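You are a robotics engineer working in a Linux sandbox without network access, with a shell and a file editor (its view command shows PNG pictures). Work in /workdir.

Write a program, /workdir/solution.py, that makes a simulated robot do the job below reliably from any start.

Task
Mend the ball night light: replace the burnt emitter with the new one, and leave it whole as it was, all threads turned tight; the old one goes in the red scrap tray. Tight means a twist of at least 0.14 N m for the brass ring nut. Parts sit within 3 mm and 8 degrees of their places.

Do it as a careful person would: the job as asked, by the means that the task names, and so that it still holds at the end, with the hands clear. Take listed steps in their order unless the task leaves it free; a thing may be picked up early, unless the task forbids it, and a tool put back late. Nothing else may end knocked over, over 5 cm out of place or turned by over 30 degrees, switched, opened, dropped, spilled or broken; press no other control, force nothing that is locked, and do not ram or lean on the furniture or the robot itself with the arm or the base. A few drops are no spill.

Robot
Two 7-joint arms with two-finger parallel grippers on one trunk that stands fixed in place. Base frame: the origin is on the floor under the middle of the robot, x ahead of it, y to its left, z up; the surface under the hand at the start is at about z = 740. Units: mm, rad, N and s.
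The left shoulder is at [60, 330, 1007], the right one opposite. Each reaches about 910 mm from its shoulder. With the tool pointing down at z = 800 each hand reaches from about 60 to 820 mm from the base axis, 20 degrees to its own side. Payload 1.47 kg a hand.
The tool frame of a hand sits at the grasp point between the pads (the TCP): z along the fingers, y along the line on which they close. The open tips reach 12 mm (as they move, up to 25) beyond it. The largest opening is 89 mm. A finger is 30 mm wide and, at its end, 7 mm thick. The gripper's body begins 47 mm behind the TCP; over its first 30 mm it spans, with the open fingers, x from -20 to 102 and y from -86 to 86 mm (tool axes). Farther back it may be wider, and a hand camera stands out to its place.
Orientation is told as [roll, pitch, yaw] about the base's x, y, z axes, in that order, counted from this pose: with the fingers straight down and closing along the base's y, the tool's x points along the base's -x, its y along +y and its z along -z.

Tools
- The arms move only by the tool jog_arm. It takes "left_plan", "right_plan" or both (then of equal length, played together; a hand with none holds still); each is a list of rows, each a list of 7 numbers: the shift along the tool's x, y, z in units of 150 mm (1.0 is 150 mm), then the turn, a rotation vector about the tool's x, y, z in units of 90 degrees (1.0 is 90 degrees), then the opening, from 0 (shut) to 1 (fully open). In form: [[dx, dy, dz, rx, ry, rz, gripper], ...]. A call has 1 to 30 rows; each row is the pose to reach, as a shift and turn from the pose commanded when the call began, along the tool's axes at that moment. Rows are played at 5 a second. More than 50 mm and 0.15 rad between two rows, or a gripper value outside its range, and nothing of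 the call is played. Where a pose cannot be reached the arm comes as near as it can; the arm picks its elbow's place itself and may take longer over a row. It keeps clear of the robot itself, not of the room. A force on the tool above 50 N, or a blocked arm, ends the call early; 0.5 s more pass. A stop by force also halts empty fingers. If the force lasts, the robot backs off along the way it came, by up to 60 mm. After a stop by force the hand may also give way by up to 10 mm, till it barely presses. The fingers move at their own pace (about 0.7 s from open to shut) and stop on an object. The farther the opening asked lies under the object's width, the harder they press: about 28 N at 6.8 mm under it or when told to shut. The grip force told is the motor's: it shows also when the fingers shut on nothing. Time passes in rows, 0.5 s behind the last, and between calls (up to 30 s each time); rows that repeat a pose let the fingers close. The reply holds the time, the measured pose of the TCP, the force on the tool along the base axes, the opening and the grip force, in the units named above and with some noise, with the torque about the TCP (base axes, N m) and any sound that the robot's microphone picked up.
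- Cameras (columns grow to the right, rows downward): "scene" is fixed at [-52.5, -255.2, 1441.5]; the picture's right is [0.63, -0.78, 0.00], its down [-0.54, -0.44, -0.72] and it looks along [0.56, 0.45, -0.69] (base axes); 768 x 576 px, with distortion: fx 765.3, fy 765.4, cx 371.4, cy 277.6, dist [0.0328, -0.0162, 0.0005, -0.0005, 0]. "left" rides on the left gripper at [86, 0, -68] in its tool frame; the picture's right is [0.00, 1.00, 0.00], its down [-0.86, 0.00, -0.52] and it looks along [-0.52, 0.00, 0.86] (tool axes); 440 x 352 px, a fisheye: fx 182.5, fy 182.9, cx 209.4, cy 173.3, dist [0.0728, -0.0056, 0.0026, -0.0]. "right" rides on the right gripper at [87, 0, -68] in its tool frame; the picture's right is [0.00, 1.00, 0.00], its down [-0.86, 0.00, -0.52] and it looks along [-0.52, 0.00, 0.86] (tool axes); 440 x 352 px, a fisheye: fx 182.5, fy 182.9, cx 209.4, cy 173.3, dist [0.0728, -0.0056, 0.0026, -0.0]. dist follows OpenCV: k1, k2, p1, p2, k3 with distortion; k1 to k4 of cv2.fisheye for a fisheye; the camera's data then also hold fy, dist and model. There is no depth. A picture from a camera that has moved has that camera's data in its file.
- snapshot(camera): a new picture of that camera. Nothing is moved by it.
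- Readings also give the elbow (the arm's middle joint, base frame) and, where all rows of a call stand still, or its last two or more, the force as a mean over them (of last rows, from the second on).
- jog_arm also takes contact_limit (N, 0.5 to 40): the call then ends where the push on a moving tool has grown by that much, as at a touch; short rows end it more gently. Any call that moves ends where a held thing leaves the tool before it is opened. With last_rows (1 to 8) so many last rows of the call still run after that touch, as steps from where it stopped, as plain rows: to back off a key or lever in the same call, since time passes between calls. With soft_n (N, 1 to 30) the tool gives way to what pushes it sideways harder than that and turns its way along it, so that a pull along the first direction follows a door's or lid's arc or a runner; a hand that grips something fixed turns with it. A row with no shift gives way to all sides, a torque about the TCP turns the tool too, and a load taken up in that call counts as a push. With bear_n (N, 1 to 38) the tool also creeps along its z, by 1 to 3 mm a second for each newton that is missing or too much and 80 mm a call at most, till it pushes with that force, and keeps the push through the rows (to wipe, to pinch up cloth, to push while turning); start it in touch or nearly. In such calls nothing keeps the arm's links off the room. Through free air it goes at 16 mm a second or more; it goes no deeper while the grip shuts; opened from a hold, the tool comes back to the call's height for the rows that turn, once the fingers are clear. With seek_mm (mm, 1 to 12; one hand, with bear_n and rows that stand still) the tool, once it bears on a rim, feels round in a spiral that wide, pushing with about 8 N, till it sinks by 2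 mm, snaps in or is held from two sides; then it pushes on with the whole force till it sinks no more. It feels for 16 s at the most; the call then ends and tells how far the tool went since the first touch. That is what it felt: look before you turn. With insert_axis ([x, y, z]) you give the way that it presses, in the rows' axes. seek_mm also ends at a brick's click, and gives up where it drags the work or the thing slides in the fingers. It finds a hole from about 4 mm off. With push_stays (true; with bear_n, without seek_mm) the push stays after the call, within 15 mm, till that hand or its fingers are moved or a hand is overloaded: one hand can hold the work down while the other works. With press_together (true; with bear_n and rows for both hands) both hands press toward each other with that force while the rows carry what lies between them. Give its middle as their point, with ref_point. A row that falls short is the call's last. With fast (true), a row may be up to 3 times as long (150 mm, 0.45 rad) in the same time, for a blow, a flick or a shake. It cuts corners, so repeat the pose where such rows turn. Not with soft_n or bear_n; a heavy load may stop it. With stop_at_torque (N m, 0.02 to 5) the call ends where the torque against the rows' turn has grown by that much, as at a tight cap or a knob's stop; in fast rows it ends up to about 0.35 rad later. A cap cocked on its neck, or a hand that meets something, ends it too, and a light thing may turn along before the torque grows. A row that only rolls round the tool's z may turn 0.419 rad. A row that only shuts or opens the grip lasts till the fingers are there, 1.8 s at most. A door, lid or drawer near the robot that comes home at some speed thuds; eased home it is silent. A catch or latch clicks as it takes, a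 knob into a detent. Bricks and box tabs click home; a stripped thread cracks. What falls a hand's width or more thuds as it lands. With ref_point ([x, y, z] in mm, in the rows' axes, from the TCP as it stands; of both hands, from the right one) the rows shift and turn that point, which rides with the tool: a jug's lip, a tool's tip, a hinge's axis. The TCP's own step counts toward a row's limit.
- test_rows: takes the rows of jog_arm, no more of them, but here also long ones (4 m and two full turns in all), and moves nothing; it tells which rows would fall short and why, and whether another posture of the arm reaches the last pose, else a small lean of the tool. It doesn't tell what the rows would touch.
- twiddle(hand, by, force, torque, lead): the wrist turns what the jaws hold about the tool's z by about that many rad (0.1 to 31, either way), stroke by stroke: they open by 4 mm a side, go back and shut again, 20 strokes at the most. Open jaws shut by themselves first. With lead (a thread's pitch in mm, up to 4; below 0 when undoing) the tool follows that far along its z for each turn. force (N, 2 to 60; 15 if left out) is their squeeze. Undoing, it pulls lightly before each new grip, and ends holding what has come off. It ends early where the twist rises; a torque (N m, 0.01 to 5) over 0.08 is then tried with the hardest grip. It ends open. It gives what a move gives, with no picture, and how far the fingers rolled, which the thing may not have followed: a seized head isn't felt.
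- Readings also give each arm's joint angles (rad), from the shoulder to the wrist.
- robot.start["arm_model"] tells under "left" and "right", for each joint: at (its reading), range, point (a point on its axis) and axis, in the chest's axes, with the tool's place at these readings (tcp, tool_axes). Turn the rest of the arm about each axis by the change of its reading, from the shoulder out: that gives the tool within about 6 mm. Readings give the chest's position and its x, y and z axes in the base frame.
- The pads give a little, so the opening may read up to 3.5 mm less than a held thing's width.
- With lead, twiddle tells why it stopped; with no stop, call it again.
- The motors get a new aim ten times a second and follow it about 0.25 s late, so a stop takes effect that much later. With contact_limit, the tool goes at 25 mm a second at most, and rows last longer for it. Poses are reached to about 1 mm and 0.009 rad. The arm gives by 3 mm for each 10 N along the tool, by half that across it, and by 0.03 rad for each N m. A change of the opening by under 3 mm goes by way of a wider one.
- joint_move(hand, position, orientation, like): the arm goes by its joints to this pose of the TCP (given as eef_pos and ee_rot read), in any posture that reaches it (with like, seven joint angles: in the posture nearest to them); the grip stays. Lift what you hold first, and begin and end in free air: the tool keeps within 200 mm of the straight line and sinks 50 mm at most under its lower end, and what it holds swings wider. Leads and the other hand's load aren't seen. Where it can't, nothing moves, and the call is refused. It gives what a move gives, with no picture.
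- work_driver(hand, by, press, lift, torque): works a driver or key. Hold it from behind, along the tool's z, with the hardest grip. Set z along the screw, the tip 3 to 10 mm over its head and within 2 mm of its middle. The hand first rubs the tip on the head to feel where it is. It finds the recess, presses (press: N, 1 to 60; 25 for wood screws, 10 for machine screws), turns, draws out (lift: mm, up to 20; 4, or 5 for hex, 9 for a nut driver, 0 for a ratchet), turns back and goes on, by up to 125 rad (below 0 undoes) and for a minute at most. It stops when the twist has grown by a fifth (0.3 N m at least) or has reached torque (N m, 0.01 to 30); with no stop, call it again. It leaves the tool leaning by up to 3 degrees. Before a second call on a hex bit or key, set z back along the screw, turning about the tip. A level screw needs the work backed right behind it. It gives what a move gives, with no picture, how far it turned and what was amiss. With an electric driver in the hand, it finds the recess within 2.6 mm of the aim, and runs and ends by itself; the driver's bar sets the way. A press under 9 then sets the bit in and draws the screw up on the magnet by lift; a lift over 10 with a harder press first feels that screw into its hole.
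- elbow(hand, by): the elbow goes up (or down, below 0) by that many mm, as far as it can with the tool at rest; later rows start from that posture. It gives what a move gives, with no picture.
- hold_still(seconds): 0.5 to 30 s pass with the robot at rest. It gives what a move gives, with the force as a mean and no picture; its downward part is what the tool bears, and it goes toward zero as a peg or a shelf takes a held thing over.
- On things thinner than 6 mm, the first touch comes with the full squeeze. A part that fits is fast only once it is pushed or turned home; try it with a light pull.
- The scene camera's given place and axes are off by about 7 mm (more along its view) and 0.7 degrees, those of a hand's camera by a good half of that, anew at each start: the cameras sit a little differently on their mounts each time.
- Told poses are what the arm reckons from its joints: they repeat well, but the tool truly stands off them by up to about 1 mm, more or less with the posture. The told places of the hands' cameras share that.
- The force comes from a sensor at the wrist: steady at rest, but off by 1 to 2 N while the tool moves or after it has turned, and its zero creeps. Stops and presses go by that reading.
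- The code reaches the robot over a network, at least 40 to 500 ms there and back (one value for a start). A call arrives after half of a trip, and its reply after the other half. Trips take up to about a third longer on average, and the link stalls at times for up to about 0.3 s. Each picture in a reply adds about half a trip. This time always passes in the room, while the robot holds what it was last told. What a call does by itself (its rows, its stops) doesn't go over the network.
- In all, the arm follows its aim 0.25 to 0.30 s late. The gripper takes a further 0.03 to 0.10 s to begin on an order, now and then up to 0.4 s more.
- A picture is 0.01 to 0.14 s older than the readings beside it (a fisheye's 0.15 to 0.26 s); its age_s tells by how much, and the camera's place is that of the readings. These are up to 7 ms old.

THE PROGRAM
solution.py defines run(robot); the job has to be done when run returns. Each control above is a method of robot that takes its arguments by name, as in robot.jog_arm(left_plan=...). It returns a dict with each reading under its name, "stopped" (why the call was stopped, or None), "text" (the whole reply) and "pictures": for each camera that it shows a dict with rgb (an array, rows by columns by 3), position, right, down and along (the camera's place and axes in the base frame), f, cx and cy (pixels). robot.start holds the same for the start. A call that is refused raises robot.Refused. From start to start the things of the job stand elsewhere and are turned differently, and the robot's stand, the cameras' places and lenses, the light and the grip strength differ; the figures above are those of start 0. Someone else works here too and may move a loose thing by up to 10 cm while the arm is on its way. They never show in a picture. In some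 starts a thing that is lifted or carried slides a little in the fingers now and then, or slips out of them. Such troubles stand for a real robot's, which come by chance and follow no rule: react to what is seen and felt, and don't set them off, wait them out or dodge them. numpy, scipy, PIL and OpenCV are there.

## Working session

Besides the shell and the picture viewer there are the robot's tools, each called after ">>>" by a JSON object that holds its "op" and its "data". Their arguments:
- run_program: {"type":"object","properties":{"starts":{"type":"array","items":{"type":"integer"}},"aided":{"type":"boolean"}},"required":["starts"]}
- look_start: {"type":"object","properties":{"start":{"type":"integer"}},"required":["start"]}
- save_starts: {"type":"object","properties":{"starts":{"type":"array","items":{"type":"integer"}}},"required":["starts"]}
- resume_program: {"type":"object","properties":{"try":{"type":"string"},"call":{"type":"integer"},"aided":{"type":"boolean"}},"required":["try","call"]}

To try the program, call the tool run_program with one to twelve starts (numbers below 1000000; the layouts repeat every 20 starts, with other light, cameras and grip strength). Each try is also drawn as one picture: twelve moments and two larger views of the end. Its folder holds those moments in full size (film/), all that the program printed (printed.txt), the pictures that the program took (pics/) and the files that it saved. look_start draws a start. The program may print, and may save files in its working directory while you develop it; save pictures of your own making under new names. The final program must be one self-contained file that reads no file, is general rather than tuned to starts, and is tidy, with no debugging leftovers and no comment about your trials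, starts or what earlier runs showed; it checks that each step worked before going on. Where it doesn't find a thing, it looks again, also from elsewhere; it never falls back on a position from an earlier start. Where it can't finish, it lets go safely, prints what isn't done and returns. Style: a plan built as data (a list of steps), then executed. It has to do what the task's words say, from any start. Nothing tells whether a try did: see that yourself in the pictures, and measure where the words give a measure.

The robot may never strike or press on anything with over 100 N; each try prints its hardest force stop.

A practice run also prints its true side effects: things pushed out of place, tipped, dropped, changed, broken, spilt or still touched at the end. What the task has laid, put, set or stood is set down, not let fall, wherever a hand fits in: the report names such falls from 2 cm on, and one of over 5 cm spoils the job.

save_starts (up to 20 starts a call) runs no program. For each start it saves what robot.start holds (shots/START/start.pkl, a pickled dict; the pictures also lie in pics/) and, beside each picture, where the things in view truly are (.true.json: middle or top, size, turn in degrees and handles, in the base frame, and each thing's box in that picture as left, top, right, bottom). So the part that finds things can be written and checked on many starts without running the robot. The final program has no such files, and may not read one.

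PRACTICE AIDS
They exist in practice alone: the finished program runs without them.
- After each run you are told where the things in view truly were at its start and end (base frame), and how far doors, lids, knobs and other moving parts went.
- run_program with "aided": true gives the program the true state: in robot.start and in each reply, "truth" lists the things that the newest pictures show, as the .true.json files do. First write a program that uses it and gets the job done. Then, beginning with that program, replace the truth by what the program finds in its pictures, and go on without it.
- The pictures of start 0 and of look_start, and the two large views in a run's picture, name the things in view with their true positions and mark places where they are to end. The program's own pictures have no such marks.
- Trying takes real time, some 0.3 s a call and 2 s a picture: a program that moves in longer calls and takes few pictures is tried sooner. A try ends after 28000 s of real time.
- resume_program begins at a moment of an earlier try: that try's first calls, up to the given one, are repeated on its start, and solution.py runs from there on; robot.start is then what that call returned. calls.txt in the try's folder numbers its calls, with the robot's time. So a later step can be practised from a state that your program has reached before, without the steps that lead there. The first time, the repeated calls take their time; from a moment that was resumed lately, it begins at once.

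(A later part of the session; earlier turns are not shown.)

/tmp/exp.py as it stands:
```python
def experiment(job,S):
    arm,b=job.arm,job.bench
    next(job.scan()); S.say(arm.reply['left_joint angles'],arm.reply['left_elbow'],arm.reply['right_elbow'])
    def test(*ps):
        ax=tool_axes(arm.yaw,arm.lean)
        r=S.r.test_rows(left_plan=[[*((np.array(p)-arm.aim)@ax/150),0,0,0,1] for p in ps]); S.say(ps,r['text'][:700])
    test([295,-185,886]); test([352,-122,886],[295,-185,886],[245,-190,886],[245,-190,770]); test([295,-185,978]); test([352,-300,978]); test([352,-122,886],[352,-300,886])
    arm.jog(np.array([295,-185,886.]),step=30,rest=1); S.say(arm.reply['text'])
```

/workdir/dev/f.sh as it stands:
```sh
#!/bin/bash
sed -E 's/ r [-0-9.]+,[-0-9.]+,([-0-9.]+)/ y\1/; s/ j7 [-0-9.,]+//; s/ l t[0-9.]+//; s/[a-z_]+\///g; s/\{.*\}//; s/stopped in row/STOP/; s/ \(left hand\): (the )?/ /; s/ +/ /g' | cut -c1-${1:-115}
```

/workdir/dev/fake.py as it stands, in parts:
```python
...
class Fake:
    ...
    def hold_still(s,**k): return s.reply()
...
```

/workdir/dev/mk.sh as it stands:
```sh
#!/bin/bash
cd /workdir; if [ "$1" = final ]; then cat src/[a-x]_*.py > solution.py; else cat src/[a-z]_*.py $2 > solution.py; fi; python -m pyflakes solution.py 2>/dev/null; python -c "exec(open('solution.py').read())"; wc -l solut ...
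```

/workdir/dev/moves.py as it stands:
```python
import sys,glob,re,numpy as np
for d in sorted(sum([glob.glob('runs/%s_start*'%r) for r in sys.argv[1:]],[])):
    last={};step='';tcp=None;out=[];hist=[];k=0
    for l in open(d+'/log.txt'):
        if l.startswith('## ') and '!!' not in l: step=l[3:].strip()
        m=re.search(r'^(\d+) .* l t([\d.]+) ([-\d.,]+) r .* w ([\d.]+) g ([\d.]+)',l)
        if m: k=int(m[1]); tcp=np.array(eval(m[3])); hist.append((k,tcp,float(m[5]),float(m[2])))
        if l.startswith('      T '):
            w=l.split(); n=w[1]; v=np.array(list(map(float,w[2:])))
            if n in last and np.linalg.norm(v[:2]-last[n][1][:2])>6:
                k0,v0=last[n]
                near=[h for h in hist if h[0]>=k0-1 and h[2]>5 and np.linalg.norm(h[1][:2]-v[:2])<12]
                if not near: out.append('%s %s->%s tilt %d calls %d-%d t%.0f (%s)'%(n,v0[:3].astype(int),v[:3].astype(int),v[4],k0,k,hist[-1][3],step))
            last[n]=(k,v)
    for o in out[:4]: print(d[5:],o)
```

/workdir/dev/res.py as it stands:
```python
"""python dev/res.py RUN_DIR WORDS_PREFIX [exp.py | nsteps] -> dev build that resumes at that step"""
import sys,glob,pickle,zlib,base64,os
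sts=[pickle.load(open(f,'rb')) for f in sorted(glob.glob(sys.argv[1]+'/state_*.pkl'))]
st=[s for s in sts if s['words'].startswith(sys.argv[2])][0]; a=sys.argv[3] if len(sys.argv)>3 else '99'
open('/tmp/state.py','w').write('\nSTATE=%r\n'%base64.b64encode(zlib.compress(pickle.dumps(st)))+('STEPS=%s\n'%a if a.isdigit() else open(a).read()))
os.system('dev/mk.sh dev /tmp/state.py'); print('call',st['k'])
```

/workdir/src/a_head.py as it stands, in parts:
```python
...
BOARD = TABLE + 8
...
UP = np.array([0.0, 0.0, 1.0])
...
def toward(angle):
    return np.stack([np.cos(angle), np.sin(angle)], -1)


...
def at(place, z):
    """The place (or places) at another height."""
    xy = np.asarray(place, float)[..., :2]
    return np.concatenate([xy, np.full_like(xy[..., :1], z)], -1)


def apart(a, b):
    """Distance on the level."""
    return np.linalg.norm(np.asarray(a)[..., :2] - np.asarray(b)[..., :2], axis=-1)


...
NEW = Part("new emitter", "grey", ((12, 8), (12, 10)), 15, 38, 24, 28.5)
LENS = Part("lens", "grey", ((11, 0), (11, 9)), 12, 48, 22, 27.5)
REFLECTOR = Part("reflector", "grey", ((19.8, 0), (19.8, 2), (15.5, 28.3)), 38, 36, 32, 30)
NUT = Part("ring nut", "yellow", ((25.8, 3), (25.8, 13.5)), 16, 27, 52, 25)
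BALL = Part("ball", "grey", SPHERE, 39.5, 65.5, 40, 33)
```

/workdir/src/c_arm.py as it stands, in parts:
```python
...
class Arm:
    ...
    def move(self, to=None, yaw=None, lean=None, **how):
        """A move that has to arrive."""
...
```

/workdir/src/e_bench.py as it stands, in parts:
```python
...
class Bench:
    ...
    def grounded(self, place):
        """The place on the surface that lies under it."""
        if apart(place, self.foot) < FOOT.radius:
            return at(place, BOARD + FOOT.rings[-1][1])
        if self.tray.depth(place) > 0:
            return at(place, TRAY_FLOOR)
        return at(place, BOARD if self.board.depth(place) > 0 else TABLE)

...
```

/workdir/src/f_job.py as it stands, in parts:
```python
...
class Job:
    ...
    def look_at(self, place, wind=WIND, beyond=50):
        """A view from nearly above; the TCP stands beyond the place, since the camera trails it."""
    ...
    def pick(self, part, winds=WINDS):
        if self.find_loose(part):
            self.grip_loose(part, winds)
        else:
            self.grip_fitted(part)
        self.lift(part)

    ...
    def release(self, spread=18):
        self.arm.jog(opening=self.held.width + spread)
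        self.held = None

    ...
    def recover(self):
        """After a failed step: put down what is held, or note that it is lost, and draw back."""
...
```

>>> {"op": "run_program", "data": {"starts": [39,41,42,47,74,72,60,63,64,65,66,68], "aided": true}}

```text
start 39: the program ran to its end; ended at 490 s after 263 calls; force stops 0; side effects: none; picture: runs/026_start39/film.png
truly, at the start (base frame, mm): night light foot middle [428.0, 118.0, 770.0], turned -69.0 degrees; silver reflector middle [428.0, 118.0, 803.0], turned -69.0 degrees; new emitter middle [360.0, -102.0, 755.0], turned -48.0 degrees; brass ring nut middle [428.0, 118.0, 783.0], turned -69.0 degrees; night light ball middle [428.0, 118.0, 834.0], turned -69.0 degrees; red scrap tray top [481.0, -84.0, 752.0], turned -113.0 degrees; red scrap tray middle [481.0, -84.0, 759.0], turned -113.0 degrees; green project board middle [457.0, 75.0, 748.0], turned -98.0 degrees; night light leaflet middle [750.0, -73.0, 873.0], turned -88.0 degrees
truly, at the end (base frame, mm): night light foot middle [426.0, 119.0, 770.0], turned -70.0 degrees; silver reflector middle [426.0, 119.0, 803.0], turned -70.0 degrees; brass ring nut middle [426.0, 119.0, 783.0], turned 153.0 degrees; night light ball middle [426.0, 119.0, 834.0], turned -69.0 degrees; burnt emitter middle [482.0, -84.0, 759.0], turned -136.0 degrees; red scrap tray top [481.0, -84.0, 752.0], turned -113.0 degrees; green project board middle [457.0, 75.0, 748.0], turned -98.0 degrees; red scrap tray middle [481.0, -84.0, 759.0], turned -113.0 degrees; night light leaflet middle [750.0, -73.0, 873.0], turned -88.0 degrees
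The night light is mended.

start 41: the program ran to its end; ended at 451 s after 263 calls; force stops 0; side effects: none; picture: runs/026_start41/film.png
truly, at the start (base frame, mm): night light foot middle [350.0, 53.0, 770.0], turned -104.0 degrees; silver reflector middle [350.0, 53.0, 803.0], turned -104.0 degrees; new emitter middle [352.0, -175.0, 755.0], turned 156.0 degrees; brass ring nut middle [350.0, 53.0, 783.0], turned -104.0 degrees; night light ball middle [350.0, 53.0, 834.0], turned -104.0 degrees; red scrap tray top [507.0, -18.0, 752.0], turned 89.0 degrees; red scrap tray middle [507.0, -18.0, 759.0], turned 89.0 degrees; green project board middle [404.0, 12.0, 748.0], turned -84.0 degrees; night light leaflet middle [719.0, -3.0, 873.0], turned -99.0 degrees
truly, at the end (base frame, mm): night light foot middle [349.0, 53.0, 770.0], turned -106.0 degrees; silver reflector middle [349.0, 53.0, 803.0], turned -106.0 degrees; brass ring nut middle [349.0, 53.0, 783.0], turned 93.0 degrees; night light ball middle [349.0, 53.0, 834.0], turned -104.0 degrees; burnt emitter middle [507.0, -18.0, 759.0], turned -132.0 degrees; red scrap tray top [507.0, -18.0, 752.0], turned 89.0 degrees; green project board middle [405.0, 12.0, 748.0], turned -84.0 degrees; red scrap tray middle [507.0, -18.0, 759.0], turned 89.0 degrees; night light leaflet middle [719.0, -3.0, 873.0], turned -99.0 degrees
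The night light is mended.

start 42: the program ran to its end; ended at 549 s after 264 calls; force stops 0; side effects: none; picture: runs/026_start42/film.png
truly, at the start (base frame, mm): night light foot middle [446.0, 211.0, 770.0], turned -69.0 degrees; silver reflector middle [446.0, 211.0, 803.0], turned -69.0 degrees; new emitter middle [427.0, -28.0, 755.0], turned 56.0 degrees; brass ring nut middle [446.0, 211.0, 783.0], turned -69.0 degrees; night light ball middle [446.0, 211.0, 834.0], turned -69.0 degrees; red scrap tray top [488.0, 90.0, 752.0], turned 174.0 degrees; red scrap tray middle [488.0, 90.0, 759.0], turned 174.0 degrees; green project board middle [457.0, 146.0, 748.0], turned -94.0 degrees; night light leaflet middle [765.0, 195.0, 873.0], turned -83.0 degrees
truly, at the end (base frame, mm): night light foot middle [445.0, 212.0, 770.0], turned -69.0 degrees; silver reflector middle [445.0, 211.0, 803.0], turned -70.0 degrees; brass ring nut middle [445.0, 212.0, 783.0], turned 152.0 degrees; night light ball middle [445.0, 211.0, 834.0], turned -69.0 degrees; burnt emitter middle [488.0, 90.0, 759.0], turned -41.0 degrees; red scrap tray top [488.0, 90.0, 752.0], turned 174.0 degrees; green project board middle [457.0, 146.0, 748.0], turned -94.0 degrees; red scrap tray middle [488.0, 90.0, 759.0], turned 174.0 degrees; night light leaflet middle [765.0, 195.0, 873.0], turned -83.0 degrees
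The night light is mended.

start 47: the program ran to its end; ended at 467 s after 281 calls; force stops 0; side effects: none; picture: runs/026_start47/film.png
truly, at the start (base frame, mm): night light foot middle [402.0, 93.0, 770.0], turned -114.0 degrees; silver reflector middle [402.0, 93.0, 803.0], turned -114.0 degrees; new emitter middle [281.0, -30.0, 755.0], turned 7.0 degrees; brass ring nut middle [402.0, 93.0, 783.0], turned -114.0 degrees; night light ball middle [402.0, 93.0, 834.0], turned -114.0 degrees; red scrap tray top [330.0, -137.0, 752.0], turned -18.0 degrees; red scrap tray middle [330.0, -137.0, 759.0], turned -18.0 degrees; green project board middle [391.0, 53.0, 748.0], turned -99.0 degrees; night light leaflet middle [730.0, 144.0, 873.0], turned -89.0 degrees
truly, at the end (base frame, mm): night light foot middle [402.0, 94.0, 770.0], turned -115.0 degrees; silver reflector middle [402.0, 94.0, 803.0], turned -116.0 degrees; brass ring nut middle [402.0, 94.0, 783.0], turned 116.0 degrees; night light ball middle [402.0, 94.0, 834.0], turned -115.0 degrees; burnt emitter middle [331.0, -135.0, 759.0], turned -83.0 degrees; red scrap tray top [330.0, -137.0, 752.0], turned -18.0 degrees; green project board middle [391.0, 53.0, 748.0], turned -99.0 degrees; red scrap tray middle [330.0, -137.0, 759.0], turned -18.0 degrees; night light leaflet middle [730.0, 144.0, 873.0], turned -89.0 degrees
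Could not put the burnt emitter in the scrap tray: stopped in row 5 (left hand): the held 
The night light is mended.

start 74: the program ran to its end; ended at 500 s after 296 calls; force stops 0; side effects: none; picture: runs/026_start74/film.png
truly, at the start (base frame, mm): night light foot middle [371.0, 16.0, 770.0], turned -112.0 degrees; silver reflector middle [371.0, 16.0, 803.0], turned -112.0 degrees; new emitter middle [243.0, -191.0, 747.0], turned 16.0 degrees; brass ring nut middle [371.0, 16.0, 783.0], turned -112.0 degrees; night light ball middle [371.0, 16.0, 834.0], turned -112.0 degrees; red scrap tray top [521.0, -29.0, 752.0], turned -46.0 degrees; green project board middle [412.0, 8.0, 748.0], turned -90.0 degrees; red scrap tray middle [521.0, -29.0, 759.0], turned -46.0 degrees; night light leaflet middle [723.0, -46.0, 873.0], turned -87.0 degrees
truly, at the end (base frame, mm): night light foot middle [371.0, 17.0, 770.0], turned -114.0 degrees; silver reflector middle [371.0, 17.0, 803.0], turned -110.0 degrees; brass ring nut middle [371.0, 17.0, 783.0], turned 109.0 degrees; night light ball middle [371.0, 17.0, 834.0], turned -112.0 degrees; burnt emitter middle [522.0, -28.0, 759.0], turned -106.0 degrees; red scrap tray top [522.0, -29.0, 752.0], turned -46.0 degrees; green project board middle [413.0, 8.0, 748.0], turned -90.0 degrees; red scrap tray middle [522.0, -29.0, 759.0], turned -46.0 degrees; night light leaflet middle [723.0, -46.0, 873.0], turned -87.0 degrees
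Could not put back the reflector: the reflector is not between the fingers
The night light is mended.

start 72: the program ran to its end; ended at 542 s after 320 calls; force stops 0; side effects: none; picture: runs/026_start72/film.png
truly, at the start (base frame, mm): night light foot middle [708.0, 33.0, 770.0], turned -128.0 degrees; silver reflector middle [708.0, 33.0, 803.0], turned -128.0 degrees; new emitter middle [582.0, -75.0, 751.0], turned 117.0 degrees; brass ring nut middle [708.0, 33.0, 783.0], turned -128.0 degrees; night light ball middle [708.0, 33.0, 834.0], turned -128.0 degrees; red scrap tray top [700.0, -170.0, 752.0], turned 89.0 degrees; red scrap tray middle [700.0, -170.0, 759.0], turned 89.0 degrees; green project board middle [718.0, 39.0, 748.0], turned -92.0 degrees
truly, at the end (base frame, mm): night light foot middle [692.0, 40.0, 770.0], turned -128.0 degrees; silver reflector middle [692.0, 40.0, 803.0], turned -126.0 degrees; brass ring nut middle [692.0, 40.0, 783.0], turned 100.0 degrees; night light ball middle [692.0, 40.0, 834.0], turned -139.0 degrees; burnt emitter middle [699.0, -170.0, 759.0], turned -176.0 degrees; red scrap tray top [700.0, -170.0, 752.0], turned 89.0 degrees; green project board middle [718.0, 39.0, 748.0], turned -92.0 degrees; red scrap tray middle [700.0, -170.0, 759.0], turned 89.0 degrees; night light leaflet middle [1029.0, 123.0, 873.0], turned -74.0 degrees
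Could not plug in the new emitter: the new emitter is not between the fingers
The night light is mended.

start 60: the program ran to its end; ended at 443 s after 265 calls; force stops 0; side effects: none; picture: runs/026_start60/film.png
truly, at the start (base frame, mm): night light foot middle [383.0, 83.0, 770.0], turned -41.0 degrees; silver reflector middle [383.0, 83.0, 803.0], turned -41.0 degrees; new emitter middle [337.0, -101.0, 755.0], turned 61.0 degrees; brass ring nut middle [383.0, 83.0, 783.0], turned -41.0 degrees; night light ball middle [383.0, 83.0, 834.0], turned -41.0 degrees; red scrap tray top [481.0, -59.0, 752.0], turned 5.0 degrees; red scrap tray middle [481.0, -59.0, 759.0], turned 5.0 degrees; green project board middle [425.0, 12.0, 748.0], turned -87.0 degrees; night light leaflet middle [716.0, 41.0, 873.0], turned -99.0 degrees
truly, at the end (base frame, mm): night light foot middle [382.0, 83.0, 770.0], turned -41.0 degrees; silver reflector middle [382.0, 83.0, 803.0], turned -40.0 degrees; brass ring nut middle [382.0, 83.0, 783.0], turned -175.0 degrees; night light ball middle [382.0, 83.0, 834.0], turned -42.0 degrees; burnt emitter middle [481.0, -60.0, 759.0], turned 17.0 degrees; red scrap tray top [481.0, -59.0, 752.0], turned 5.0 degrees; green project board middle [425.0, 12.0, 748.0], turned -87.0 degrees; red scrap tray middle [481.0, -59.0, 759.0], turned 5.0 degrees; night light leaflet middle [716.0, 41.0, 873.0], turned -99.0 degrees
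The night light is mended.

start 63: the program ran to its end; ended at 560 s after 310 calls; force stops 0; side effects: none; picture: runs/026_start63/film.png
truly, at the start (base frame, mm): night light foot middle [393.0, 108.0, 770.0], turned -53.0 degrees; silver reflector middle [393.0, 108.0, 803.0], turned -53.0 degrees; new emitter middle [521.0, 58.0, 755.0], turned 55.0 degrees; brass ring nut middle [393.0, 108.0, 783.0], turned -53.0 degrees; night light ball middle [393.0, 108.0, 834.0], turned -53.0 degrees; red scrap tray top [480.0, -36.0, 752.0], turned 123.0 degrees; red scrap tray middle [480.0, -36.0, 759.0], turned 123.0 degrees; green project board middle [445.0, 137.0, 748.0], turned -87.0 degrees; night light leaflet middle [737.0, 33.0, 873.0], turned -82.0 degrees
truly, at the end (base frame, mm): night light foot middle [391.0, 109.0, 770.0], turned -53.0 degrees; silver reflector middle [391.0, 109.0, 803.0], turned -51.0 degrees; brass ring nut middle [391.0, 109.0, 783.0], turned 47.0 degrees; night light ball middle [391.0, 109.0, 834.0], turned -54.0 degrees; burnt emitter middle [480.0, -36.0, 759.0], turned -60.0 degrees; red scrap tray top [480.0, -36.0, 752.0], turned 123.0 degrees; green project board middle [445.0, 137.0, 748.0], turned -87.0 degrees; red scrap tray middle [480.0, -36.0, 759.0], turned 123.0 degrees; night light leaflet middle [737.0, 33.0, 873.0], turned -82.0 degrees
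Could not unscrew the ring nut: stopped in row 1 (left hand): the held thing left the tool
The night light is mended.

start 64: the program ran to its end; ended at 479 s after 262 calls; force stops 0; side effects: none; picture: runs/026_start64/film.png
truly, at the start (base frame, mm): night light foot middle [425.0, 117.0, 770.0], turned -43.0 degrees; silver reflector middle [425.0, 117.0, 803.0], turned -43.0 degrees; new emitter middle [537.0, 48.0, 755.0], turned -34.0 degrees; brass ring nut middle [425.0, 117.0, 783.0], turned -43.0 degrees; night light ball middle [425.0, 117.0, 834.0], turned -43.0 degrees; red scrap tray top [359.0, -143.0, 752.0], turned -19.0 degrees; red scrap tray middle [359.0, -143.0, 759.0], turned -19.0 degrees; green project board middle [444.0, 79.0, 748.0], turned -89.0 degrees; night light leaflet middle [732.0, 38.0, 873.0], turned -79.0 degrees
truly, at the end (base frame, mm): night light foot middle [426.0, 117.0, 770.0], turned -43.0 degrees; silver reflector middle [425.0, 117.0, 803.0], turned -37.0 degrees; brass ring nut middle [426.0, 117.0, 783.0], turned -176.0 degrees; night light ball middle [425.0, 117.0, 834.0], turned -43.0 degrees; burnt emitter middle [359.0, -143.0, 759.0], turned -13.0 degrees; red scrap tray top [360.0, -143.0, 752.0], turned -19.0 degrees; green project board middle [444.0, 79.0, 748.0], turned -89.0 degrees; red scrap tray middle [360.0, -143.0, 759.0], turned -19.0 degrees; night light leaflet middle [732.0, 38.0, 873.0], turned -79.0 degrees
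The night light is mended.

start 65: the program ran to its end; ended at 453 s after 261 calls; force stops 0; side effects: none; picture: runs/026_start65/film.png
truly, at the start (base frame, mm): night light foot middle [408.0, 99.0, 770.0], turned -109.0 degrees; silver reflector middle [408.0, 99.0, 803.0], turned -109.0 degrees; new emitter middle [316.0, -144.0, 755.0], turned -91.0 degrees; brass ring nut middle [408.0, 99.0, 783.0], turned -109.0 degrees; night light ball middle [408.0, 99.0, 834.0], turned -109.0 degrees; red scrap tray top [416.0, -34.0, 752.0], turned 139.0 degrees; red scrap tray middle [416.0, -34.0, 759.0], turned 139.0 degrees; green project board middle [379.0, 62.0, 748.0], turned -91.0 degrees; night light leaflet middle [706.0, 143.0, 873.0], turned -78.0 degrees
truly, at the end (base frame, mm): night light foot middle [408.0, 99.0, 770.0], turned -110.0 degrees; silver reflector middle [408.0, 99.0, 803.0], turned -109.0 degrees; brass ring nut middle [408.0, 99.0, 783.0], turned 113.0 degrees; night light ball middle [408.0, 99.0, 834.0], turned -110.0 degrees; burnt emitter middle [416.0, -34.0, 759.0], turned -99.0 degrees; red scrap tray top [417.0, -34.0, 752.0], turned 139.0 degrees; green project board middle [379.0, 62.0, 748.0], turned -91.0 degrees; red scrap tray middle [417.0, -34.0, 759.0], turned 139.0 degrees; night light leaflet middle [706.0, 143.0, 873.0], turned -78.0 degrees
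The night light is mended.

start 66: the program ran to its end; ended at 438 s after 263 calls; force stops 0; side effects: none; picture: runs/026_start66/film.png
truly, at the start (base frame, mm): night light foot middle [452.0, 63.0, 770.0], turned -83.0 degrees; silver reflector middle [452.0, 63.0, 803.0], turned -83.0 degrees; new emitter middle [348.0, 91.0, 755.0], turned -104.0 degrees; brass ring nut middle [452.0, 63.0, 783.0], turned -83.0 degrees; night light ball middle [452.0, 63.0, 834.0], turned -83.0 degrees; red scrap tray top [348.0, -104.0, 752.0], turned 160.0 degrees; green project board middle [420.0, 97.0, 748.0], turned -95.0 degrees; red scrap tray middle [348.0, -104.0, 759.0], turned 160.0 degrees; night light leaflet middle [730.0, 29.0, 873.0], turned -78.0 degrees
truly, at the end (base frame, mm): night light foot middle [451.0, 64.0, 770.0], turned -83.0 degrees; silver reflector middle [451.0, 64.0, 803.0], turned -84.0 degrees; brass ring nut middle [451.0, 64.0, 783.0], turned 123.0 degrees; night light ball middle [451.0, 64.0, 834.0], turned -84.0 degrees; burnt emitter middle [348.0, -104.0, 759.0], turned -54.0 degrees; red scrap tray top [348.0, -105.0, 752.0], turned 160.0 degrees; green project board middle [420.0, 97.0, 748.0], turned -95.0 degrees; red scrap tray middle [348.0, -105.0, 759.0], turned 160.0 degrees; night light leaflet middle [730.0, 29.0, 873.0], turned -78.0 degrees
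The night light is mended.

start 68: the program ran to its end; ended at 483 s after 274 calls; force stops 0; side effects: none; picture: runs/026_start68/film.png
truly, at the start (base frame, mm): night light foot middle [501.0, 27.0, 770.0], turned -113.0 degrees; silver reflector middle [501.0, 27.0, 803.0], turned -113.0 degrees; new emitter middle [281.0, -39.0, 747.0], turned 59.0 degrees; brass ring nut middle [501.0, 27.0, 783.0], turned -113.0 degrees; night light ball middle [501.0, 27.0, 834.0], turned -113.0 degrees; red scrap tray top [401.0, -133.0, 752.0], turned -35.0 degrees; red scrap tray middle [401.0, -133.0, 759.0], turned -35.0 degrees; green project board middle [447.0, 79.0, 748.0], turned -92.0 degrees; night light leaflet middle [735.0, 99.0, 873.0], turned -79.0 degrees
truly, at the end (base frame, mm): night light foot middle [501.0, 27.0, 770.0], turned -113.0 degrees; silver reflector middle [501.0, 27.0, 803.0], turned -113.0 degrees; brass ring nut middle [501.0, 27.0, 783.0], turned 113.0 degrees; night light ball middle [501.0, 27.0, 834.0], turned -114.0 degrees; burnt emitter middle [402.0, -134.0, 759.0], turned -98.0 degrees; red scrap tray top [401.0, -133.0, 752.0], turned -35.0 degrees; green project board middle [447.0, 79.0, 748.0], turned -92.0 degrees; night light leaflet middle [735.0, 99.0, 873.0], turned -79.0 degrees; red scrap tray middle [401.0, -133.0, 759.0], turned -35.0 degrees
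The night light is mended.
```

```bash
cd /workdir && cat dev/st.py; python dev/st.py 026 2>&1 | cut -c1-250; python dev/moves.py 026 | cut -c1-200
```

```text
import sys,glob,re
from collections import defaultdict
R=defaultdict(list)
for d in sorted(sum([glob.glob(f'/workdir/runs/{a}*') for a in sys.argv[1:]],[])):
    step='';n=0;si=None
    for l in open(d+'/log.txt'):
        if l.startswith('## !!'):
            if 'mended' not in l: print(d[14:],l[6:130].strip())
            n=0;si=None
        elif l.startswith('##'): step=l[3:].strip();n=0;si=None
        elif '# touch_down' in l: n+=1; R[step+' touch%d'%n].append(float(l.split('->')[1]))
        elif '# sight_in_hand' in l:
            v=float(l.split('->')[1])
            if si is not None: R[step+' slide'].append(v-si)
            else: R[step+' sight'].append(v)
            si=v
for k,v in R.items(): print(k,*(['%.1f'%x for x in v] if len(v)<14 else ['n=%d'%len(v),*['%.1f'%x for x in sorted(v)[:4]],'..%.1f..'%sorted(v)[len(v)//2],*['%.1f'%x for x in sorted(v)[-4:]]]))
026_start47 Could not put the burnt emitter in the scrap tray: stopped in row 5 (left hand): the held thing left the tool; the commanded
026_start63 Could not unscrew the ring nut: stopped in row 1 (left hand): the held thing left the tool; the commanded pose is now the me
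026_start72 Could not plug in the new emitter: the new emitter is not between the fingers
026_start74 Could not put back the reflector: the reflector is not between the fingers
take off the ball touch1 -0.1 -0.4 -0.3 -0.6 -0.2 -0.6 -0.4 -0.2 -0.2 -0.1 -0.1 -0.3
unscrew the ring nut touch1 0.6 -0.3 0.1 0.2 -0.1 0.0 1.0 -0.3 0.4 -0.3 0.0 0.2
take off the reflector touch1 0.4 -0.0 0.6 0.6 1.3 5.2 0.2 0.7 0.0 -0.0 -0.0 -0.3
take off the lens touch1 0.5 0.3 0.2 0.2 -0.1 0.6 0.8 0.3 0.2 0.4 0.3 0.1
put the burnt emitter in the scrap tray touch1 0.3 -0.0 0.1 -2.2 0.2 0.1 0.0 -0.0 0.4 0.3 0.0 1.2
plug in the new emitter touch1 4.4 4.9 4.6 7.3 4.9 4.9 4.7 6.1 4.3 4.9 5.8 5.2
plug in the new emitter touch2 -0.5 -0.4 0.3 0.2 -0.3 -0.8 -0.6 -0.3 -0.3 -0.5 -0.1 -0.1
put back the lens touch1 -0.9 -1.4 -0.4 -1.6 0.0 -0.3 0.1 -1.1 -1.2 -0.6 -1.1 -1.0
put back the lens touch2 -0.9 -0.6 -0.9 0.2 -0.6 -1.0 -0.9 -1.1 -0.6 -0.6 -1.0 -0.6
put back the reflector touch1 0.3 0.0 0.2 0.7 -0.4 1.4 0.2 -0.0 0.5 1.0 -0.6 0.7
put back the reflector touch2 -0.9 -0.7 -1.1 0.1 -0.6 -1.2 -0.6 -0.7 -0.4 -0.9 -0.6 -1.1
screw the ring nut tight touch1 4.7 4.8 4.9 5.1 4.9 5.1 5.0 4.7 4.5 5.0 5.0 8.3
snap on the ball touch1 -0.8 -0.5 -0.5 -0.5 -0.2 -0.4 -1.5 -0.7 0.9 -0.9 -0.6 -0.5
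lay the new emitter ready touch1 0.8 0.0 0.4
026_start41 nut [354 168 756]->[332 237 756] tilt 0 calls 76-102 t189 (put the burnt emitter in the scrap tray)
026_start72 burnt [ 768 -134  830]->[ 699 -170  759] tilt 0 calls 129-136 t254 (put the burnt emitter in the scrap tray)
026_start72 new [663 144 755]->[633 103 755] tilt 0 calls 31-151 t270 (plug in the new emitter)
026_start74 reflector [446 -94 767]->[ 438 -150  767] tilt 0 calls 102-185 t318 (put back the reflector)
```

```bash
cd /workdir && for d in runs/026_*; do echo "== $d $(grep 'T new' $d/log.txt | tail -1) $(grep 'T lens' $d/log.txt | tail -1) $(grep 'T ball' $d/log.txt | tail -1) $(grep 'T refl' $d/log.txt | tail -1)" | tr -s ' '; grep 'pull_tight' $d/log.txt | grep -oE "Tz [-0-9.]+" | tr '\n' ' ' | sed 's/Tz //g'; echo; grep -oE "j7 [-0-9.,]+" $d/log.txt | tail -n +2 | cut -c4- | python -c "
import sys,numpy as np
a=np.array([[float(x) for x in l.split(',')] for l in sys.stdin]); print('   ',a.min(0),a.max(0))"; done
```

```text
== runs/026_start39 T new 426 119 793 -70 0 786 T lens 426 119 802 -68 0 796 T ball 426 119 834 -69 0 814 T reflector 426 119 803 -70 0 784
0.0 0.0 0.0 -0.01 0.13 0.12 0.16 0.2 0.23 
    [ 0.2 -0.2 -0.2  1.6 -0.2  0.5 -2.6] [0.9 0.7 0.3 2.4 0.  1.2 2.3]
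== runs/026_start41 T new 349 53 793 73 0 786 T lens 350 53 802 -104 0 796 T ball 349 53 834 -104 0 814 T reflector 349 53 803 -106 0 784
-0.01 -0.01 0.0 -0.03 0.18 0.2 0.24 
    [ 0.3 -0.5 -0.7  1.6 -0.3  0.4 -2.5] [1.4 0.7 0.4 2.9 0.4 1.2 2.3]
== runs/026_start42 T new 445 212 793 17 0 786 T lens 446 211 802 -69 0 796 T ball 445 211 834 -69 0 814 T reflector 445 211 803 -70 0 784
0.01 0.0 0.0 0.0 0.14 0.17 0.19 0.21 0.22 
    [-0.1 -0.3 -0.4  1.8 -0.2  0.4 -2.4] [0.9 0.4 0.5 2.8 0.2 1.2 2.3]
== runs/026_start47 T new 402 94 793 65 0 786 T lens 402 93 802 -115 0 796 T ball 402 94 834 -115 0 814 T reflector 402 94 803 -116 0 784
0.01 0.01 0.01 0.0 0.14 0.18 0.21 0.23 
    [ 0.4 -0.4 -0.7  1.8 -0.2  0.5 -2.3] [1.4 0.5 0.3 2.6 0.3 1.2 2.3]
== runs/026_start60 T new 382 83 793 48 0 786 T lens 383 82 802 -40 0 795 T ball 382 83 834 -42 0 814 T reflector 382 83 803 -40 0 784
-0.01 -0.01 -0.01 -0.03 0.13 0.15 0.18 0.21 
    [ 0.2 -0.2 -0.1  1.7 -0.2  0.5 -2.4] [0.7 0.6 0.5 2.6 0.1 1.2 2.3]
== runs/026_start63 T new 391 109 793 127 0 786 T lens 391 109 802 -68 0 795 T ball 391 109 834 -54 0 814 T reflector 391 109 803 -51 0 784
-0.01 -0.01 -0.01 -0.01 0.15 0.16 0.2 0.2 0.2 
    [-0.2 -0.4 -0.2  1.7 -0.2  0.4 -2.6] [0.8 0.5 0.8 2.8 0.2 1.2 2.3]
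== runs/026_start64 T new 426 117 793 47 0 786 T lens 425 117 802 -42 0 796 T ball 425 117 834 -43 0 814 T reflector 425 117 803 -37 0 784
0.0 0.0 0.0 -0.01 0.14 0.15 0.19 0.22 
    [ 0.1 -0.3 -0.2  1.7 -0.2  0.5 -2.4] [0.9 0.6 0.5 2.5 0.  1.2 2.3]
== runs/026_start65 T new 408 99 793 -110 0 786 T lens 408 98 802 -109 0 796 T ball 408 99 834 -110 0 814 T reflector 408 99 803 -109 0 784
0.0 0.0 -0.01 -0.01 0.15 0.18 0.19 0.2 0.24 
    [ 0.3 -0.5 -0.8  1.8 -0.3  0.4 -2.4] [1.5 0.5 0.3 2.8 0.3 1.2 2.3]
== runs/026_start66 T new 451 64 793 -83 0 786 T lens 451 63 802 -81 0 795 T ball 451 64 834 -84 0 814 T reflector 451 64 803 -84 0 784
-0.01 0.0 -0.01 -0.01 0.13 0.14 0.2 0.23 
    [ 0.4 -0.4 -0.5  1.8 -0.1  0.5 -2.4] [1.1 0.5 0.3 2.6 0.3 1.2 2.2]
== runs/026_start68 T new 501 27 793 67 0 786 T lens 502 27 802 -113 0 796 T ball 501 27 834 -114 0 814 T reflector 501 27 803 -113 0 784
-0.01 0.0 0.0 0.0 0.14 0.15 0.2 0.22 
    [ 0.4 -0.3 -0.9  1.6 -0.1  0.5 -2.4] [1.4 0.7 0.3 2.4 0.6 1.2 2. ]
== runs/026_start72 T new 692 40 793 143 0 786 T lens 692 40 802 -127 0 795 T ball 692 40 834 -139 0 814 T reflector 692 40 803 -126 0 784
-0.01 -0.01 0.0 -0.01 0.15 0.17 0.2 0.01 0.18 0.22 
    [ 0.   0.  -0.7  0.8 -0.2  0.5 -2.5] [0.8 1.1 0.2 1.9 0.7 1.5 2.1]
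== runs/026_start74 T new 371 17 793 66 0 786 T lens 371 17 802 -113 0 795 T ball 371 17 834 -112 0 814 T reflector 371 17 803 -110 0 784
-0.01 0.0 -0.01 -0.02 0.13 0.16 0.18 0.22 
    [ 0.3 -0.2 -0.3  1.5 -0.2  0.5 -2.3] [1.1 0.7 0.4 2.6 0.1 1.2 2.2]
```

```bash
cd /workdir && awk '/## put the burnt/,/## plug in/' runs/026_start47/log.txt | dev/f.sh 150; echo ======; awk '/## unscrew/,/## take off the refl/' runs/026_start63/log.txt | tail -n +44 | dev/f.sh 150
```

```text
## put the burnt emitter in the scrap tray
101 travel 495.7,162.9,834 y0.932 F 0,0.2,-0.5 Tz 0.01 w 39.4 g 0.1 
102 travel 403,92.2,834.3 y0.698 F -0.2,0,-0.3 Tz 0.0 w 43.5 g 0.1 
103 snap find_lamp
 T lens 495 163 754 -100 0 748
 # fit_place foot [403.8 92.9 748. ] -> [402.7 92.3 748. ] 1.00
104 descend 402.7,91.9,814.9 y0.698 F -0.2,-0.2,-0.2 Tz -0.01 w 43.5 g 0.1 
105 grip 402.7,91.9,815 y0.698 F -0.1,-0.5,-0.1 Tz 0.0 w 23.5 g 19.7 
106 comes_free 402.9,91.8,825.2 y0.698 F -0.2,0.1,0.2 Tz -0.01 w 15.6 g 0.1 ['STOP 5 held thing left the tool; the commanded pose is now the measured 
## !! Could not put the burnt emitter in the scrap tray: STOP 5 held thing left the tool; the commanded pose is now the measured one
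107 recover 403.8,92.1,826.2 y0.698 F -0.2,-0.1,-0.3 Tz -0.01 w 21.8 g 0.0 
108 recover 403.6,92,841.7 y0.698 F -0.2,-0.5,-0.3 Tz 0.0 w 21.8 g 0.1 
109 travel 403,92.6,835.1 y0.695 F -0.3,0,-0.2 Tz -0.01 w 88.7 g 0.0 
110 snap find_lamp
 T burnt 403 93 797 -115 0 790
 # fit_place foot [402.7 92.3 748. ] -> [403.8 93. 748. ] 1.00
111 travel 398,-119.9,848.6 y0.251 F -0.9,-0.5,-0.3 Tz -0.01 w 88.7 g 0.2 
112 snap look_at
 # tray_in -> [ 330.3 -137. ] 162 [45. 35.]
113 travel 329.6,-16.6,834.3 y0.279 F -1,-0.7,-0.1 Tz -0.02 w 88.7 g 0.1 
114 snap look_at
 # fit_place new [281.7 -30.3 748. ] -> [282.2 -30.5 748. ] 1.00
 # shows_dome [282.2 -30.5 748. ] -> True
115 travel 403.7,9.5,834.3 y0.445 F -0.7,-0.9,-0.3 Tz -0.02 w 88.7 g 0.1 
116 snap look_at
 # fit_place ball [358. -12. 748.] -> [358.1 -12.6 748. ] 1.00
117 travel 444.6,249.2,834.3 y0.967 F 0.1,0.3,-0.1 Tz 0.0 w 88.7 g 0.1 
118 snap look_at
 # fit_place ring [416. 208. 748.] -> [416.3 208.5 748. ] 1.00
119 travel 480.6,11.7,834.6 y0.571 F -0.3,-0.5,0 Tz -0.02 w 88.7 g 0.0 
120 snap look_at
 # fit_place reflector [444. -16. 748.] -> [444.2 -15.8 748. ] 0.93
121 travel 512.3,205,833.9 y0.936 F 0.4,0,-0.1 Tz 0.0 w 88.7 g 0.1 
122 snap look_at
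 # fit_place lens [496. 162. 748.] -> [497. 163.4 748. ] 0.95
123 travel 403.6,92.5,834.6 y0.696 F -0.1,-0.2,-0.2 Tz 0.0 w 43.9 g 0.1 
124 snap find_lamp
 # fit_place foot [403.8 93. 748. ] -> [403.6 92.2 748. ] 1.00
125 descend 403.3,92,814.3 y0.698 F 0,0.3,0 Tz 0.0 w 43.9 g 0.1 
126 grip 403.1,92.3,814.4 y0.697 F -2.8,0,0.6 Tz 0.01 w 23.5 g 24.7 
127 comes_free 403.9,92.3,824.4 y0.698 F 0,0.1,-0.2 Tz 0.01 w 23.5 g 24.7 ['heard: pop']
128 travel 403.5,92.4,846.7 y0.698 F -0.2,-0.2,-0.4 Tz 0.0 w 23.5 g 25.0 
129 travel 397.2,-119.4,847.2 y0.251 F -0.7,-0.9,-0.2 Tz -0.01 w 23.5 g 24.8 
130 snap look_at
 T burnt 397 -119 829 -140 1 822
 # tray_in -> [ 330.8 -137.1] 162 [45. 35.]
 # roomiest_pose burnt [ 330.8 -137.1 752. ] -> [ 330.8 -137.1 780.5] 1.25 [-0. -0.]
131 travel 331.2,-137.3,846.8 y1.252 F 0.9,0.6,-0.4 Tz 0.0 w 23.5 g 24.5 
132 descend 330.2,-137.1,792.2 y1.25 F -0.1,0,0.4 Tz 0.0 w 23.5 g 24.0 
133 touch_down 331.2,-137,778.1 y1.25 F -0.1,-0.2,0.5 Tz -0.01 w 23.5 g 24.3 ['STOP 12 force on the tool changed by as much as was asked; the commande
 # touch_down [ 330.7 -137.4 780.3] -> -2.20
134 release 331.2,-136.9,778 y1.25 F -0.1,-0.1,-0.2 Tz 0.0 w 29.6 g 0.1 
135 travel 330.9,-137.2,825.8 y1.25 F 0.1,0,0.3 Tz -0.01 w 29.6 g 0.0 
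136 travel 397.8,-119.6,848.1 y0.259 F -1.8,-1.3,-0.5 Tz -0.03 w 88.4 g 0.1 
137 snap look_at
 T burnt 331 -135 759 -83 0 752
 # tray_in -> [ 331.4 -137. ] 162 [45. 35.]
## plug in the new emitter
======
## !! Could not unscrew the ring nut: STOP 1 held thing left the tool; the commanded pose is now the measured one
70 recover 392.4,108.5,873 y-1.468 F -0.1,-0.1,-0.1 Tz -0.02 w 49.1 g 0.1 
71 recover 392.4,108.5,873 y-1.468 F -0.3,0,-0.4 Tz -0.02 w 49.1 g 0.1 
72 travel 391.8,108.5,855.2 y0.707 F -0.4,0,0.1 Tz 0.0 w 88.8 g 0.1 
73 travel 392.1,108.4,855.3 y0.709 F -0.3,0.1,-0.3 Tz -0.01 w 88.8 g 0.0 
74 snap find_lamp
 T reflector 393 108 803 -51 0 784
 T nut 393 108 788 40 0 780
 # fit_place foot [392.5 108.4 748. ] -> [392.5 108.5 748. ] 1.00
75 travel 539.4,3.2,855.1 y0.588 F -0.5,0,-0.3 Tz 0.01 w 88.8 g 0.0 
76 snap look_at
 # tray_in -> [480.3 -35.5] 124 [45. 35.]
77 travel 540.4,92.1,855.2 y0.764 F -0.1,-0.2,-0.1 Tz 0.0 w 88.8 g 0.0 
78 snap look_at
 # fit_place new [520.8 57.9 748. ] -> [520.5 58. 748. ] 1.00
 # shows_dome [520.5 58. 748. ] -> True
79 travel 468.6,253.8,854.7 y1.004 F -0.1,0.3,-0.4 Tz 0.01 w 88.8 g 0.0 
80 snap look_at
 # fit_place ball [442. 212. 748.] -> [441.9 212.2 748. ] 0.98
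81 travel 430.2,141.1,855.2 y0.714 F -0.3,-0.2,-0.5 Tz 0.01 w 88.8 g 0.0 
82 snap look_at
 # fit_place ring [392.5 108.4 762.5] -> [402.2 110.4 762.5] 0.27
83 travel 430.4,141.1,927.8 y0.714 F 0,-0.2,-0.2 Tz 0.0 w 88.8 g 0.1 
84 snap look_at
 # find_spots ring -> 
85 travel 384.4,5.2,977.4 y0.215 F 0,0,-0.4 Tz 0.01 w 88.8 g 0.1 
86 snap look_at
 # fit_place ring [406. 124. 748.] -> [405.7 124.8 748. ] 0.00
 # fit_place ring [ 224. -110. 748.] -> [ 230.6 -113.2 748. ] 0.36
 # find_spots ring -> 
87 travel 414.7,226.4,978.4 y0.511 F -0.1,0,0 Tz 0.01 w 88.8 g 0.1 
88 snap look_at
 # find_spots ring -> 
89 travel 325.1,116.1,978.5 y-0.182 F 0.2,-0.3,-0.1 Tz 0.03 w 88.8 g 0.1 
90 snap look_at
 # fit_place ring [236. 26. 748.] -> [227.3 20.4 748. ] 0.27
 # fit_place ring [412. 102. 748.] -> [413.3 104.3 748. ] 0.00
 # fit_place ring [236. -12. 748.] -> [226.3 -10.3 748. ] 0.27
 # find_spots ring -> 
91 travel 404.9,56.1,977.5 y1.53 F 0.2,0.2,-0.2 Tz 0.0 w 88.8 g 0.0 
92 snap look_at
 # fit_place ring [372. 110. 748.] -> [366.1 105.5 748. ] 0.27
 # find_spots ring -> 
93 travel 405.2,355.7,978 y1.867 F -0.4,0,-0.4 Tz -0.03 w 88.8 g 0.1 
94 snap look_at
 # find_spots ring -> 
95 travel 430.8,140.5,855.3 y0.71 F 0,0.1,-0.1 Tz 0.02 w 88.8 g 0.0 
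96 snap look_at
 # fit_place ring [392.5 108.4 762.5] -> [402.4 110.6 762.5] 0.33
97 travel 430.3,141.1,927.8 y0.712 F 0.1,0.1,-0.3 Tz 0.01 w 88.8 g 0.1 
98 snap look_at
 # find_spots ring -> 
99 travel 384.7,5.2,977.4 y0.216 F 0,-0.1,-0.4 Tz 0.02 w 88.8 g 0.1 
100 snap look_at
 # fit_place ring [406. 124. 748.] -> [405.7 125.4 748. ] 0.00
 # fit_place ring [ 226. -110. 748.] -> [ 231.1 -113.7 748. ] 0.41
 # find_spots ring -> [ 231.1 -113.7 748. ]
101 travel 280.8,-109,854.9 y0.094 F -0.2,-0.2,0.1 Tz 0.02 w 88.8 g 0.1 
102 snap look_at
 # fit_place ring [ 231.1 -113.7 740. ] -> [ 221.7 -111. 740. ] 0.13
103 travel 414.2,226.2,978.2 y0.515 F -0.1,0,-0.3 Tz 0.01 w 88.8 g 0.0 
104 snap look_at
 # find_spots ring -> 
105 travel 324.8,115.6,977.7 y-0.18 F -0.2,0,-0.4 Tz 0.02 w 88.8 g 0.1 
106 snap look_at
 # fit_place ring [236. 26. 748.] -> [227.1 22.5 748. ] 0.20
 # fit_place ring [412. 102. 748.] -> [413.6 104.2 748. ] 0.00
 # fit_place ring [238. -12. 748.] -> [226.3 -10.2 748. ] 0.23
 # fit_place ring [242. 124. 748.] -> [230.5 127.7 748. ] 0.18
 # find_spots ring -> 
107 travel 404.6,55.5,978.3 y1.529 F -0.1,0.2,-0.3 Tz -0.01 w 88.8 g 0.0 
108 snap look_at
 # fit_place ring [372. 112. 748.] -> [369.1 102.8 748. ] 0.22
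 # find_spots ring -> 
109 travel 404.4,356.3,977.5 y1.871 F -0.1,-0.4,-0.3 Tz -0.01 w 88.8 g 0.0 
110 snap look_at
 # find_spots ring -> 
111 travel 393,108,855.3 y0.712 F -0.1,0.2,0 Tz 0.01 w 72.0 g 0.0 
112 snap find_lamp
 # fit_place foot [392.5 108.5 748. ] -> [392.7 108. 748. ] 1.00
113 descend 393.4,108.4,803.9 y0.714 F 0,0.1,0.1 Tz 0.01 w 72.0 g 0.0 
114 grip 393.3,108.6,804.1 y0.714 F -0.1,0.2,0.2 Tz 0.0 w 52.1 g 25.0 
115 comes_free 393.5,108.3,814.6 y0.714 F 0.1,-0.1,-1.2 Tz 0.0 w 52.1 g 25.1 
 # roomiest_pose ring [500. 150. 748.] -> [500. 150. 773.] 1.31 [-0. -0.]
116 travel 393,108.6,873 y0.714 F -0.1,-0.2,-0.9 Tz 0.0 w 52.1 g 24.8 
117 travel 500.4,150,873 y1.311 F 0,0.1,-1.2 Tz -0.01 w 52.1 g 25.5 
118 snap put_aside
 T foot 391 109 770 -53 0 748
 T reflector 392 109 803 -50 0 784
 T nut 500 149 857 74 0 848
119 travel 500.4,151.3,872.8 y1.309 F 0.1,0.1,-1.4 Tz -0.01 w 52.1 g 25.2 
120 descend 500.1,150.7,784.7 y1.309 F -0.1,0,-1.2 Tz 0.01 w 52.1 g 25.1 
121 touch_down 500.1,150.4,772.4 y1.309 F 0.2,0.1,0.2 Tz 0.0 w 52.1 g 25.0 ['STOP 10 force on the tool changed by as much as was asked; the commanded 
 # touch_down [500.2 150.8 772.4] -> 0.00
122 release 500.1,150.4,772.4 y1.309 F 0.1,0.1,0.3 Tz 0.0 w 69.5 g 0.0 
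## take off the reflector
```

```bash
cd /workdir && for f in $(grep -l "held thing left\|slipped out" runs/0{18,2}*/log.txt); do echo "== $f"; grep -B3 -m2 "held thing left the tool.*\]" $f | sed -E 's/ j7 [-0-9.,]+//; s/ r [-0-9.,]+//; s/ Tz [-0-9.]+//' | cut -c1-140; done
```

```text
== runs/018_start28/log.txt
208 go/pick  l t327.9 509.1,146.3,777.8 F 0.1,-0.2,-0.2 w 32.0 g 24.9  
209 snap reflector_board_grip go/pick/snap
210 go/lift/move  l t330.2 508.8,146.1,787.7 F -0.1,0.1,-0.5 w 32.0 g 24.6  
211 go/lift/move  l t333 509,146.3,846.4 F -0.2,-0.1,-0.2 w 23.6 g 0.1  ['stopped in row 5 (left hand): the held thing left the tool; the co
== runs/020_start21/log.txt
189 lay_on/feel/touch_down  l t316 350.1,53.6,846.4 F -0.1,0,0.5 w 3.6 g 0.1 {'contact_limit': 2} ['stopped in row 11 (left hand): the force
    # touch_down  [350.4  53.8 847.2] -> -0.80
## screw the ring nut tight
190 screw_on/pick/find_loose/look_at/travel  l t316.9 350.1,53.7,846.5 F -0.4,0,0.4 w 3.6 g 0.0  ['stopped in row 1 (left hand): the held th
== runs/020_start30/log.txt
200 lay_on/feel/touch_down  l t388.7 434.5,116.9,845.9 F -0.2,-0.2,1.2 w 0.0 g 0.1 {'contact_limit': 2} ['stopped in row 12 (left hand): the
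    # touch_down  [434.5 117.3 847.2] -> -1.30
## screw the ring nut tight
201 screw_on/pick/find_loose/look_at/travel  l t390.1 434.3,116.8,852.4 F 0.4,-0.1,0.2 w 4.1 g 0.0  ['stopped in row 1 (left hand): the held
== runs/021_start57/log.txt
187 lay_on/feel/touch_down/descend  l t296.8 459.7,121.8,859.2 F -0.1,0,0.1 w 4.0 g 0.0 {'contact_limit': 4} 
188 lay_on/feel/touch_down  l t299.6 459.5,121.2,845.9 F 0.1,0,0.1 w 4.0 g 0.0 {'contact_limit': 2} ['stopped in row 11 (left hand): the for
    # touch_down  [459.6 121.4 847.2] -> -1.30
189 lay_on/feel  l t300.5 458.6,121.2,846.3 F -0.6,-0.3,2.5 w 4.0 g 0.0  ['stopped in row 1 (left hand): the held thing left the tool; the c
== runs/024_start48/log.txt
197 screw_on/grip_loose/grip  l t337.5 433.2,121.7,772.9 F -0.2,0.1,0 w 50.0 g 16.9  
198 screw_on/lift/comes_free  l t339.1 432.8,122,783 F -0.1,0,-1.3 w 50.0 g 17.0  
199 screw_on/set_on/find_lamp/travel  l t341.1 433.2,121.8,873.4 F -0.3,0.1,-0.1 w 42.8 g 0.0  
200 screw_on/set_on/find_lamp/travel  l t341.9 432.8,121.3,873.3 F -0.6,-0.5,-0.1 w 46.8 g 0.1  ['stopped in row 1 (left hand): the held thi
== runs/024_start52/log.txt
98 unscrew/turn_nut  l t201.6 690.9,40.2,805.2 F -0.2,-0.8,3 w 51.2 g 22.4  
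99 unscrew/comes_free  l t203.3 690.5,40.8,814.5 F 0,-0.6,-1 w 51.2 g 21.4  
    # roomiest_pose  ring [662. 222. 748.] -> [662. 222. 773.] 1.12 [-0. -0.]
100 unscrew/put_aside/travel  l t205.7 690.7,40.4,873.2 F 0,-0.3,-0.3 w 44.5 g 0.0  ['stopped in row 4 (left hand): the held thing left the 
== runs/026_start39/log.txt
180 lay_on/feel/touch_down/descend  l t332.6 426.3,119.8,858.9 F 0,0.1,0 w 4.8 g 0.2 {'contact_limit': 4} 
181 lay_on/feel/touch_down  l t335.7 426.9,119.4,846.3 F -0.7,0.5,2.4 w 0.0 g 21.9 {'contact_limit': 2} ['stopped in row 11 (left hand): the
    # touch_down  [426.5 119.6 847.2] -> -0.90
182 lay_on/feel  l t336.9 424.8,119.9,853.2 F -0.2,0.1,0.1 w 4.0 g 0.0  ['stopped in row 1 (left hand): the held thing left the tool; the co
== runs/026_start47/log.txt
    # fit_place  foot [403.8  92.9 748. ] -> [402.7  92.3 748. ] 1.00
104 scrap/pick/grip_fitted/descend  l t186.1 402.7,91.9,814.9 F -0.2,-0.2,-0.2 w 43.5 g 0.1 {'contact_limit': 4} 
105 scrap/pick/grip_fitted/grip  l t187.3 402.7,91.9,815 F -0.1,-0.5,-0.1 w 23.5 g 19.7  
106 scrap/pick/lift/comes_free  l t189.6 402.9,91.8,825.2 F -0.2,0.1,0.2 w 15.6 g 0.1  ['stopped in row 5 (left hand): the held thing left t
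== runs/026_start63/log.txt
67 unscrew/comes_free  l t139.4 392.1,108.2,814.8 F 0,0,-1.4 w 51.7 g 22.3  
    # roomiest_pose  ring [500. 148. 748.] -> [500. 148. 773.] 1.01 [-0. -0.]
68 unscrew/put_aside/travel  l t141 392.5,108.4,873 F 0.2,0.2,-0.5 w 43.3 g 0.0  
69 unscrew/put_aside/travel  l t141.9 392.5,108.4,873 F -0.2,-0.1,-0.2 w 43.3 g 0.1  ['stopped in row 1 (left hand): the held thing left the
```

```bash
cd /workdir
cat > dev/x_drop.py <<'E'

def experiment(job, S):
    KEY = {NEW: 'new', LENS: 'lens', REFLECTOR: 'reflector', NUT: 'nut', BALL: 'ball'}
    import builtins
    for part in (NEW, LENS, REFLECTOR, NUT, BALL):
        out = []
        for k, (h, ln) in enumerate([(60, 0), (90, 0.0), (60, 0.12), (95, 0.16)]):
            try:
                job.pick(part); p = job.held_place
                job.arm.move(job.arm.aim + (h - 10) * UP, lean=ln * toward(1.0 + 2 * k), step=15)
                job.release(8); job.bench.loose[part] = job.bench.grounded(p)
                S.hold_still(seconds=1.5); job.look_at(at(p, BOARD + 150))
                t = S.T[KEY[part]]; out.append((round(apart(t[:2], p)), round(t[4])))
                if t[4] > 30: break
            except Trouble as e:
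                out.append(str(e)[:40]); job.recover(); break
        builtins.print(KEY[part], out)
E
python dev/res.py runs/026_start60 "plug in" dev/x_drop.py
```

```text
1299 solution.py
call 117
```

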